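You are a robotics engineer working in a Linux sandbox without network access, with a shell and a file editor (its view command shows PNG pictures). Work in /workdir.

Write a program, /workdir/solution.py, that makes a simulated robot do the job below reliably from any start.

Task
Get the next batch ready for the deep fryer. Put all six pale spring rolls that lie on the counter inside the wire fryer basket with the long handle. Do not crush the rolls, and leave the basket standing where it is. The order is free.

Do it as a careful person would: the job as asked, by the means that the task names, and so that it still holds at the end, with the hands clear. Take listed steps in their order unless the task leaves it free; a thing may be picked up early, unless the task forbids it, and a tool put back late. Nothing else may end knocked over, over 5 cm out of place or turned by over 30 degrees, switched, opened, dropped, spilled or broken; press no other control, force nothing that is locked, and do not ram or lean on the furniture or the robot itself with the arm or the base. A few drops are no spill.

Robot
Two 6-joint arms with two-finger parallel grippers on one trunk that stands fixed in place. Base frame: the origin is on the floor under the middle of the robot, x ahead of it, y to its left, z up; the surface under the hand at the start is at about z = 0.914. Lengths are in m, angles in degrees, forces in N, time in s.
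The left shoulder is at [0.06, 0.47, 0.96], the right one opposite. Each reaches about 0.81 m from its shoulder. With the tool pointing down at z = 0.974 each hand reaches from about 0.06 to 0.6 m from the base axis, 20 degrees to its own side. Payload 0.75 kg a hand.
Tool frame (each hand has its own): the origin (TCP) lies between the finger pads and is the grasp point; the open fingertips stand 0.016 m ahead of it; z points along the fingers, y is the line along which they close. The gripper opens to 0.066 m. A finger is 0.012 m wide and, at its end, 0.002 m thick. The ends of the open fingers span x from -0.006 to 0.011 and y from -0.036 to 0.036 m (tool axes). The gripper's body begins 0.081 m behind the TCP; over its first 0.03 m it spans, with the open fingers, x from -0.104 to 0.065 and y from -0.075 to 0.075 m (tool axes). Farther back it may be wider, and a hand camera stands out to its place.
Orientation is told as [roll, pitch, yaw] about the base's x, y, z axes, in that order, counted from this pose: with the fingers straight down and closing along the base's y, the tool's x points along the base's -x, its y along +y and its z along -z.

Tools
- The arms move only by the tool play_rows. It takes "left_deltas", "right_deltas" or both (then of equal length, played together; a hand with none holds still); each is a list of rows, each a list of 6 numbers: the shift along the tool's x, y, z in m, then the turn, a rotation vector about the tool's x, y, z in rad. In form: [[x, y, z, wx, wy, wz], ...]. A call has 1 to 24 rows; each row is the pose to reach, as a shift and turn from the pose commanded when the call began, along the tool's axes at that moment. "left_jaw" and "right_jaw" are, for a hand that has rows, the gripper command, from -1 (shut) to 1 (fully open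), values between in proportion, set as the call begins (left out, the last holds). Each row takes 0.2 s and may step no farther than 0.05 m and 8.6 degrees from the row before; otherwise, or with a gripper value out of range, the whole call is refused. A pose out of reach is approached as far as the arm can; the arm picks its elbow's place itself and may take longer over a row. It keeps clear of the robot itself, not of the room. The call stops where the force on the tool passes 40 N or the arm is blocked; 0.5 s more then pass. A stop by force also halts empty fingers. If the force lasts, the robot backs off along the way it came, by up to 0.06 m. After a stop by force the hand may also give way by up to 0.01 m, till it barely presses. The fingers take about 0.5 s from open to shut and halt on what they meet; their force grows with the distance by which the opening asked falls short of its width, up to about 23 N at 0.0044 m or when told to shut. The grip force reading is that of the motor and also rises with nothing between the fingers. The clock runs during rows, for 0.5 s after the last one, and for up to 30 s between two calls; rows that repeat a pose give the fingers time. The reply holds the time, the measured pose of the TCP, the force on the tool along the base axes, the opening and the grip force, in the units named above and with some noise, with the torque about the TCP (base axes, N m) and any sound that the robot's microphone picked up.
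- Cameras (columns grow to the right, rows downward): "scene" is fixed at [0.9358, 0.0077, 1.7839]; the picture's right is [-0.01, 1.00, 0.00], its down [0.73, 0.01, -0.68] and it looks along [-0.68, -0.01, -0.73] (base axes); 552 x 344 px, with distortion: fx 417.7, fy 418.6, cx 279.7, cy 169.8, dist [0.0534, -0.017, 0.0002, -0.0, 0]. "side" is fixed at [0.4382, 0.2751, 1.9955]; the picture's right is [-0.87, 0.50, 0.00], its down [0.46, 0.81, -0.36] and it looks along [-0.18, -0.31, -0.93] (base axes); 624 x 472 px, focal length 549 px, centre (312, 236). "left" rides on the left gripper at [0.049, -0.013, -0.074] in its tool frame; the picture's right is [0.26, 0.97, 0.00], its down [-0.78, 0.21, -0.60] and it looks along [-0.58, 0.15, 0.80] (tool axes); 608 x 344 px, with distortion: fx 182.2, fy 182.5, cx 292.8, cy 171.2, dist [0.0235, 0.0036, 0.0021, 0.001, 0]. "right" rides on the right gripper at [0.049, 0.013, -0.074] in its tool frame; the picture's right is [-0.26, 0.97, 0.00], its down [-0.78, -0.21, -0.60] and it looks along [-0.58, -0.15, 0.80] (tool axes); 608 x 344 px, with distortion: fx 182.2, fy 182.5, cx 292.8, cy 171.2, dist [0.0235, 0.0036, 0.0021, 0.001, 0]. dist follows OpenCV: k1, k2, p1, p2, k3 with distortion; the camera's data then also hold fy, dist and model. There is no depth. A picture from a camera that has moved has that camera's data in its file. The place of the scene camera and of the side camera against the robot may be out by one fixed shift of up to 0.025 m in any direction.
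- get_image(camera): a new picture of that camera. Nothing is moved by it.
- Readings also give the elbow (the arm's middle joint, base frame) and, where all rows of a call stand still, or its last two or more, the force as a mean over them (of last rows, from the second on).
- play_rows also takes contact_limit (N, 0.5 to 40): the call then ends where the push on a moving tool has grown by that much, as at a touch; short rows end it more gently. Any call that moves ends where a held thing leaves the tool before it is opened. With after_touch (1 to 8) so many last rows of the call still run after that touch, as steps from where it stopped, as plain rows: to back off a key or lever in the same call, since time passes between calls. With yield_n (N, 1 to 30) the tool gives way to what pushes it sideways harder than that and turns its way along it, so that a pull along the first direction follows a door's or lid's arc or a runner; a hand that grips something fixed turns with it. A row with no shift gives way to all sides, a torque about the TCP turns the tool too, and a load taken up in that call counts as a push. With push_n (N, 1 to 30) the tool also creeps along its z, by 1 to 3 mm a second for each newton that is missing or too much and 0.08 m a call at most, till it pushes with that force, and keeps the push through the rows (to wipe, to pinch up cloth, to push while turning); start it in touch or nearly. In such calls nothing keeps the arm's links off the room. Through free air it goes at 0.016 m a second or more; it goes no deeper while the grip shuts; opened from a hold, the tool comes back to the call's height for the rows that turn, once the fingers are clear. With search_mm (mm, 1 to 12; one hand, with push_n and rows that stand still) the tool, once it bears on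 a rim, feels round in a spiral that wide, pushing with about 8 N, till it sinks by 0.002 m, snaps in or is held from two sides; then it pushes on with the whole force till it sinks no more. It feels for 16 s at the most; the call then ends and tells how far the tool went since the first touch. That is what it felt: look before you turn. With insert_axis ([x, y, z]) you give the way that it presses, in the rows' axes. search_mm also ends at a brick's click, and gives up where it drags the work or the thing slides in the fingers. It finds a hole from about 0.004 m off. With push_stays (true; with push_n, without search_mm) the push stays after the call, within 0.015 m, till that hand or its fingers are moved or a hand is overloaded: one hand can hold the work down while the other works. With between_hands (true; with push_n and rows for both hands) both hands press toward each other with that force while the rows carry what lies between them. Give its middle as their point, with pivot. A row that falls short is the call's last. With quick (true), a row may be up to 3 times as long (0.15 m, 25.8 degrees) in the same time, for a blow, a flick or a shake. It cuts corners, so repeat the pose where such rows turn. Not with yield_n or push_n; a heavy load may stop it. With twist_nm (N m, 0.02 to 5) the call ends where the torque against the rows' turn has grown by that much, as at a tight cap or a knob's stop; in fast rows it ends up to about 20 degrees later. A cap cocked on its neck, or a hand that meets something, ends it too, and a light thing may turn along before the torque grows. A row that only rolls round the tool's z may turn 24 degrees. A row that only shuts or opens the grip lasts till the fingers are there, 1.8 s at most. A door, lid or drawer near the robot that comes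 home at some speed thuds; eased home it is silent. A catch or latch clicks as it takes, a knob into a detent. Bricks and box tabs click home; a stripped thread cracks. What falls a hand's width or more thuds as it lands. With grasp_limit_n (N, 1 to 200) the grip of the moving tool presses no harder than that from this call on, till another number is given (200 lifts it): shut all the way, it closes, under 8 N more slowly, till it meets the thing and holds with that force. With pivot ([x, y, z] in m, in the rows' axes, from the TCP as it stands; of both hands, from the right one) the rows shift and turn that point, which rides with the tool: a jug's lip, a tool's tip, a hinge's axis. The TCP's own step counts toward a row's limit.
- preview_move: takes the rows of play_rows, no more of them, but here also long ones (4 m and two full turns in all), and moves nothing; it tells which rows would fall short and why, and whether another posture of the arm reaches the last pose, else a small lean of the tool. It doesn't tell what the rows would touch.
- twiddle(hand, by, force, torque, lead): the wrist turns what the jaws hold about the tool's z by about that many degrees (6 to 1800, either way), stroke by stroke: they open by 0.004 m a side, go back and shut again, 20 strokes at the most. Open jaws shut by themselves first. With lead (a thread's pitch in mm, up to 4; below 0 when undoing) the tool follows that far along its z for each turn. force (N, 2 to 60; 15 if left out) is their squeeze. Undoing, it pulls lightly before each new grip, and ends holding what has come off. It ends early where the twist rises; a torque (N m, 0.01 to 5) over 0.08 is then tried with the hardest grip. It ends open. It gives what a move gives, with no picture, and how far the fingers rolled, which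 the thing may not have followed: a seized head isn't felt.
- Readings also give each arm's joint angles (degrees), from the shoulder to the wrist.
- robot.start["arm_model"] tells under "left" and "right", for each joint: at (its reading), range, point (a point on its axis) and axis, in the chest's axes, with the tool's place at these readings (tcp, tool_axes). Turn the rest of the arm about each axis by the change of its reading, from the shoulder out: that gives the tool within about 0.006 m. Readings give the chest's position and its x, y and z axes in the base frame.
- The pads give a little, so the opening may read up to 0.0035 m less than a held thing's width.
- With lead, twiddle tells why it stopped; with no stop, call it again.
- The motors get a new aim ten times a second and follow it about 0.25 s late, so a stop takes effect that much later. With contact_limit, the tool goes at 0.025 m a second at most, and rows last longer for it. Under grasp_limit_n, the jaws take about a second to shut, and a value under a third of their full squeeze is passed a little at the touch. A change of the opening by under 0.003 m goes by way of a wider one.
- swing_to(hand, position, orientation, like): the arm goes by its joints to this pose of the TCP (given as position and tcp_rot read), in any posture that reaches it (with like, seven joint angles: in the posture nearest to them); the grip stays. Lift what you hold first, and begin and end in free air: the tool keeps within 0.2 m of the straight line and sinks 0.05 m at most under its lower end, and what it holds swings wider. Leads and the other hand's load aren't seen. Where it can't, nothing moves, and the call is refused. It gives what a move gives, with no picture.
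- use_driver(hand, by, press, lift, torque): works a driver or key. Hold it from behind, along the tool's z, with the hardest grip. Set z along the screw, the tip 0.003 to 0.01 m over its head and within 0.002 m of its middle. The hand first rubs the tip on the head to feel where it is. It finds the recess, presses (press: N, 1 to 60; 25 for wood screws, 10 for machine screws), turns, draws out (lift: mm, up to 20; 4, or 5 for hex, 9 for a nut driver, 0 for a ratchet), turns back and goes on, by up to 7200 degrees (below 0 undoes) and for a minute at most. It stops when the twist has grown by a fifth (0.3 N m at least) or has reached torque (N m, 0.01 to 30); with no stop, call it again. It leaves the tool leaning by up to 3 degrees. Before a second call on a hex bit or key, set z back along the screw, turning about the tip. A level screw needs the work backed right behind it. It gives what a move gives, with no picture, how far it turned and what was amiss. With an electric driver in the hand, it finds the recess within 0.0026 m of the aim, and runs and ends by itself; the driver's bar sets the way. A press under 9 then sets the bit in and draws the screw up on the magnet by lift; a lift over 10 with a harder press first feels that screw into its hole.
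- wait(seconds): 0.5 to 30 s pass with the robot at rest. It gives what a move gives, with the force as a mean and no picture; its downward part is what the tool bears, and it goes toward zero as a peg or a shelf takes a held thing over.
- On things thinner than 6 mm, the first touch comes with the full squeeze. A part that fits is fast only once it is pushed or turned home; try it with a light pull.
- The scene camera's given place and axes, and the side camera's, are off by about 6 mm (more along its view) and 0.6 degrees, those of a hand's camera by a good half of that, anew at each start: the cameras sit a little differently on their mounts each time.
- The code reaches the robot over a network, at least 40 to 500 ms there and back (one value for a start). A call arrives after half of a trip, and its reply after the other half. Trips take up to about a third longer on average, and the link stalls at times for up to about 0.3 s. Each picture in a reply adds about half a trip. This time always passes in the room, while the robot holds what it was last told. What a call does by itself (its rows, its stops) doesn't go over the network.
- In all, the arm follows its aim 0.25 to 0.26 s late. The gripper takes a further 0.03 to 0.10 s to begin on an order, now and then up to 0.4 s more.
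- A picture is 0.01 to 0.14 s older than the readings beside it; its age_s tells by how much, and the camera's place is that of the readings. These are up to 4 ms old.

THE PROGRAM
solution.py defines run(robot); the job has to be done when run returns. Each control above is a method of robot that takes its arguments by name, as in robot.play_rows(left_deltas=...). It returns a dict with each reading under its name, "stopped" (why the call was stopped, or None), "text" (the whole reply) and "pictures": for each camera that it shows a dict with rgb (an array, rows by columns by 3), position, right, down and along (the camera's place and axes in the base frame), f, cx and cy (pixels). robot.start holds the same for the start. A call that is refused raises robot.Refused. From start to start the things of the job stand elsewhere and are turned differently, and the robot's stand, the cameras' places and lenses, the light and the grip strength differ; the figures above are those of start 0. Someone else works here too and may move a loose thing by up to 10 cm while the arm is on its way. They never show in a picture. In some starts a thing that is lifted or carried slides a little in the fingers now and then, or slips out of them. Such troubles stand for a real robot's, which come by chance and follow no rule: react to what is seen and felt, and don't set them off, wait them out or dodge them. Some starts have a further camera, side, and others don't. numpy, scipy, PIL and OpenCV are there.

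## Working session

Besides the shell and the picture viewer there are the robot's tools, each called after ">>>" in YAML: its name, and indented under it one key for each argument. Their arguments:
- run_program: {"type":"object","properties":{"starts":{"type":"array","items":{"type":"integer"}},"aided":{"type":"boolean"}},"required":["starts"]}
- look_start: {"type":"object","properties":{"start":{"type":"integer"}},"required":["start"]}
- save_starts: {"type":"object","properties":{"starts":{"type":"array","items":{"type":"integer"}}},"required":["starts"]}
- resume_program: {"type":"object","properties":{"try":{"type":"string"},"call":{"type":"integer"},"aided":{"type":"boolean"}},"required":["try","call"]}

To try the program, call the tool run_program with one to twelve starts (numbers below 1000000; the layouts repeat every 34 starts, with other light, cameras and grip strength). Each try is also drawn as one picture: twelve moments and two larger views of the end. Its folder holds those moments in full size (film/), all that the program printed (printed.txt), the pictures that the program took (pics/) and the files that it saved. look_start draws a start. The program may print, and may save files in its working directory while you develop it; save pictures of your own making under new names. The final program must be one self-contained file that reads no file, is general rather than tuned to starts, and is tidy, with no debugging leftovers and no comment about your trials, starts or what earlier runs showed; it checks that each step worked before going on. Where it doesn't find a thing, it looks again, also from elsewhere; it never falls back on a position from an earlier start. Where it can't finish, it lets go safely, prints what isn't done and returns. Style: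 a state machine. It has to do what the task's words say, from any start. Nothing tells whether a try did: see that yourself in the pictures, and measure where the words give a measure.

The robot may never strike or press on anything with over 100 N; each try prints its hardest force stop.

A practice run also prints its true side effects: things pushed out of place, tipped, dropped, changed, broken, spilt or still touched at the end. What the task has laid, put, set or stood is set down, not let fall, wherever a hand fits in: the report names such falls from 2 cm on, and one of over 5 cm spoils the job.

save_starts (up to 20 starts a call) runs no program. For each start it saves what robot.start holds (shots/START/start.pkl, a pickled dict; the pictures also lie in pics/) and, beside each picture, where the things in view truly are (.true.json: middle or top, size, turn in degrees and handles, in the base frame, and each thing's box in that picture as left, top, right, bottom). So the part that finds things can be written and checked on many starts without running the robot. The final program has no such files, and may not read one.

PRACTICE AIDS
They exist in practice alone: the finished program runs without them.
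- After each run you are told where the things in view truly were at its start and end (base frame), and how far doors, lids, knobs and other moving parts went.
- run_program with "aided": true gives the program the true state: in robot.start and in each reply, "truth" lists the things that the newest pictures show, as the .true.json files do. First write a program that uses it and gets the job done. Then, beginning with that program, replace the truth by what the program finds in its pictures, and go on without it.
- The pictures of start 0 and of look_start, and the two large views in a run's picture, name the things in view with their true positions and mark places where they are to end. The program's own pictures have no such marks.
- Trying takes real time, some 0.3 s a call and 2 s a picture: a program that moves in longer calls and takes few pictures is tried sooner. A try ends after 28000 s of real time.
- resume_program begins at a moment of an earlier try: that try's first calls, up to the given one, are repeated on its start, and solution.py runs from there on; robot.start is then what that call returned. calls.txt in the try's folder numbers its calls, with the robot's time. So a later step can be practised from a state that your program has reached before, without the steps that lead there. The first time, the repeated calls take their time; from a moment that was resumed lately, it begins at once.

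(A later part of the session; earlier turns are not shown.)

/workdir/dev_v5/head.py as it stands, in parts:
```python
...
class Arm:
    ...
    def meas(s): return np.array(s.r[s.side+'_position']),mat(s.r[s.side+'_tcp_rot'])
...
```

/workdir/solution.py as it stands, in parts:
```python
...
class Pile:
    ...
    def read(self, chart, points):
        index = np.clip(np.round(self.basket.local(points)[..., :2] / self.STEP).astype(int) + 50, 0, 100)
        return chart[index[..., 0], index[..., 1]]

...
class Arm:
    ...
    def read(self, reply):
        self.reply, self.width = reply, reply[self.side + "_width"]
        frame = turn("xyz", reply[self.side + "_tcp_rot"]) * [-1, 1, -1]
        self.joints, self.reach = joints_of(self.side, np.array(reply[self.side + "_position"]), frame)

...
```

```bash
cd /workdir && python3 - <<'E'
import re
s=open('/tmp/meas.py').read()
D='''D={
788713:((.52,-.044,94),(.52,-.044,94),[(.598,-.007,.93,-73),(.551,-.027,.953,-79),(.584,-.03,.948,104),(.539,-.05,.932,-78),(.569,-.055,.93,100),(.513,-.059,.931,-79)]),
419755:((.495,-.108,96),(.495,-.108,96),[(.521,-.09,.941,86),(.47,-.122,.941,-89),(.447,-.108,.93,-105),(.588,-.111,.931,-82),(.494,-.097,.93,96),(.547,-.09,.931,72)]),
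797537:((.49,.1,90),(.49,.1,90),[(.516,.086,.93,-66),(.466,.085,.929,-89),(.55,.084,.93,-71),(.491,.085,.941,101),(.589,.105,.933,90),(.564,.097,.949,-85)]),
264437:((.54,0,90),(.54,0,90),[(.622,.008,.931,72),(.585,.005,.929,-95),(.546,.064,.932,-168),(.524,-.024,.93,-87),(.637,-.014,.944,90),(.553,-.013,.933,-89)]),
515165:((.535,-.014,82),(.535,-.014,82),[(.518,.03,.945,-112),(.582,.016,.944,-106),(.496,.009,.93,91),(.526,-.029,.93,-88),(.553,-.02,.933,-88),(.593,-.029,.931,77)]),
442630:((.49,0,90),(.49,0,90),[(.495,-.022,.945,30),(.429,.027,.945,63),(.484,.052,.942,-32),(.516,-.011,.93,-76),(.54,.007,.939,99),(.567,-.014,.931,88)]),
167726:((.525,-.003,101),(.525,-.003,101),[(.545,.012,.953,93),(.593,.024,.949,-63),(.499,.021,.952,-6),(.615,.022,.932,-70),(.554,-.013,.93,-59),(.582,.005,.931,123)]),
787887:((.494,.029,75),(.494,.029,75),[(.485,.045,.93,-103),(.516,.032,.929,-108),(.552,.022,.93,-105),(.53,.011,.947,74),(.443,.001,.951,-179),(.498,.024,.95,-105)]),
232740:((.44,.023,89),(.44,.023,89),[(.451,.037,.93,88),(.524,.042,.929,-74),(.485,.012,.933,-94),(.511,-.015,.938,-89),(.468,.032,.951,-93),(.408,.011,.931,93)]),
59500:((.419,-.004,85),(.419,-.004,85),[(.501,-.009,.93,81),(.377,.001,.931,79),(.349,.013,.93,-100),(.406,-.008,.93,-98),(.436,-.014,.93,-97),(.47,-.008,.931,-96)]),
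686897:((.415,-.013,92),(.415,-.013,92),[(.398,-.014,.929,-87),(.437,-.022,.952,-88),(.366,-.018,.93,93),(.427,-.023,.93,-88),(.454,-.012,.933,92),(.483,-.02,.931,-87)]),
106465:((.439,.007,78),(.439,.007,78),[(.475,.008,.93,77),(.53,.003,.929,-98),(.432,.016,.93,76),(.452,-.004,.945,76),(.4,0,.946,15),(.501,-.015,.933,82)]),
}
'''
s=re.sub(r'D=\{.*?\n\}\n',D,s,flags=re.S).replace('035','036')
exec(s)
E
cmp solution.py runs/036_start106465/solution.py && echo same file; rm -f solution_035.py.bak
```

```text
788713 basket moved 0 mm 0 deg least margin of roll ends to wall 12 mm highest middle 66 mm under rim
419755 basket moved 0 mm 0 deg least margin of roll ends to wall 18 mm highest middle 78 mm under rim
797537 basket moved 0 mm 0 deg least margin of roll ends to wall 13 mm highest middle 70 mm under rim
264437 basket moved 0 mm 0 deg least margin of roll ends to wall 14 mm highest middle 75 mm under rim
515165 basket moved 0 mm 0 deg least margin of roll ends to wall 2 mm highest middle 74 mm under rim
442630 basket moved 0 mm 0 deg least margin of roll ends to wall 11 mm highest middle 74 mm under rim
167726 basket moved 0 mm 0 deg least margin of roll ends to wall 12 mm highest middle 66 mm under rim
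787887 basket moved 0 mm 0 deg least margin of roll ends to wall 27 mm highest middle 68 mm under rim
232740 basket moved 0 mm 0 deg least margin of roll ends to wall 5 mm highest middle 68 mm under rim
59500 basket moved 0 mm 0 deg least margin of roll ends to wall 27 mm highest middle 88 mm under rim
686897 basket moved 0 mm 0 deg least margin of roll ends to wall 32 mm highest middle 67 mm under rim
106465 basket moved 0 mm 0 deg least margin of roll ends to wall 19 mm highest middle 73 mm under rim
same file
```

View /tmp/ends036.png

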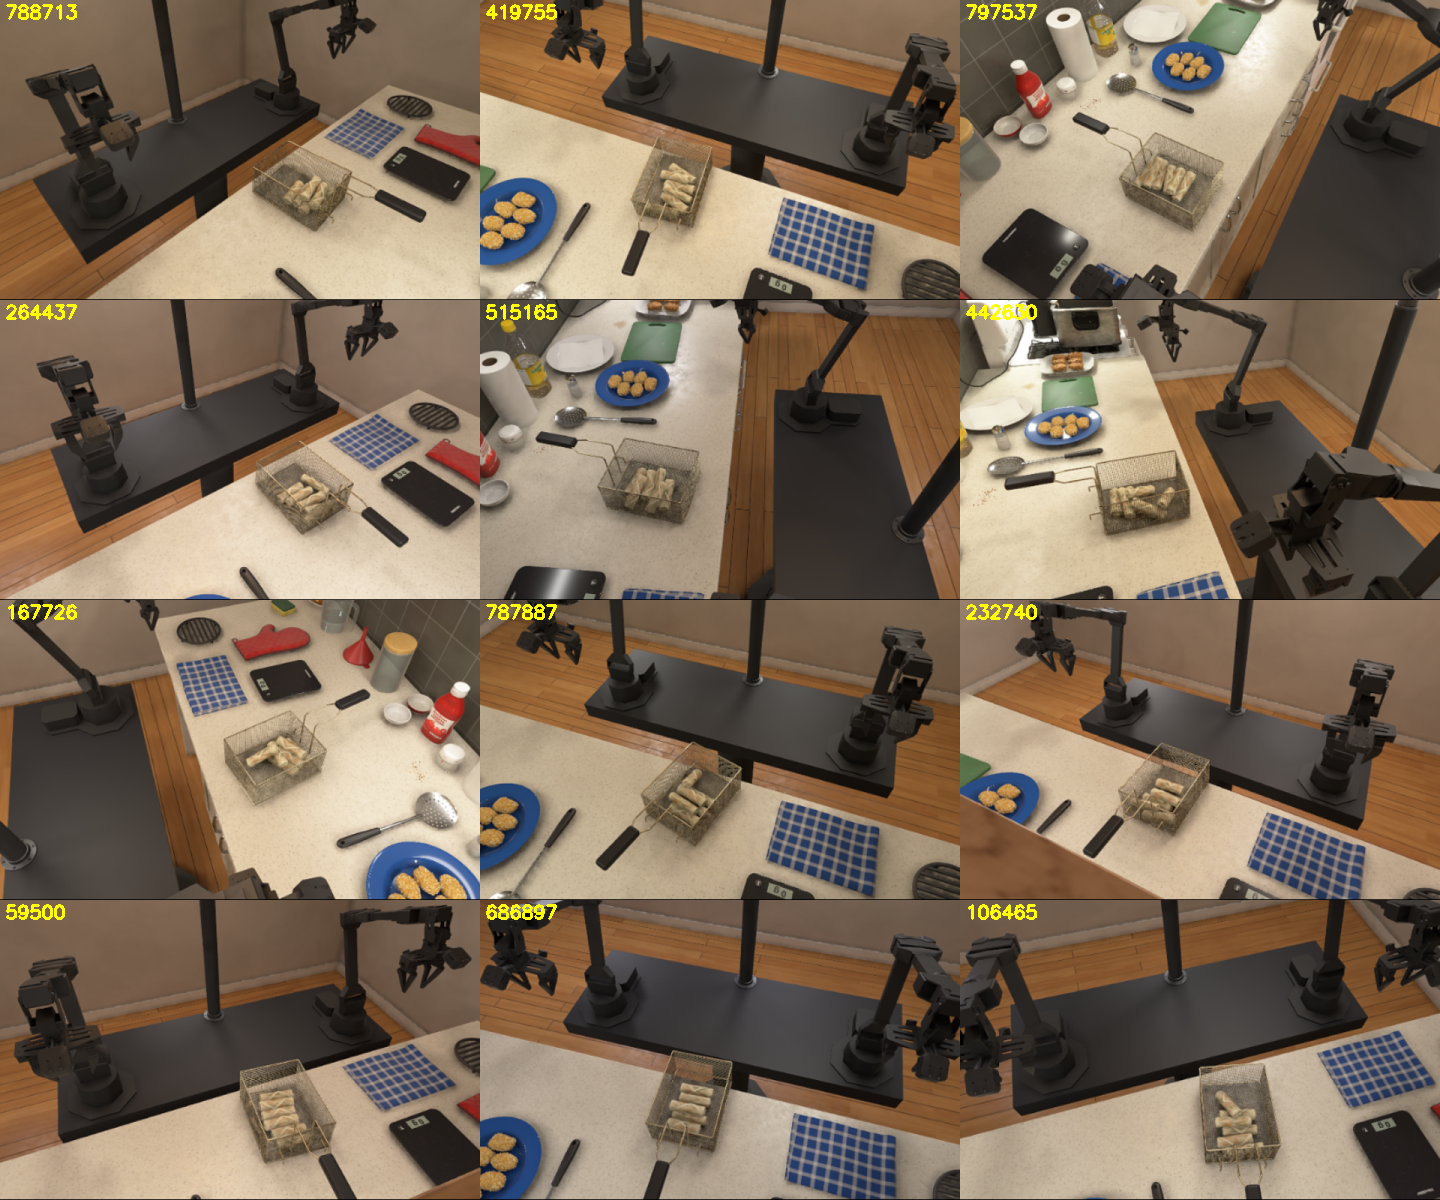

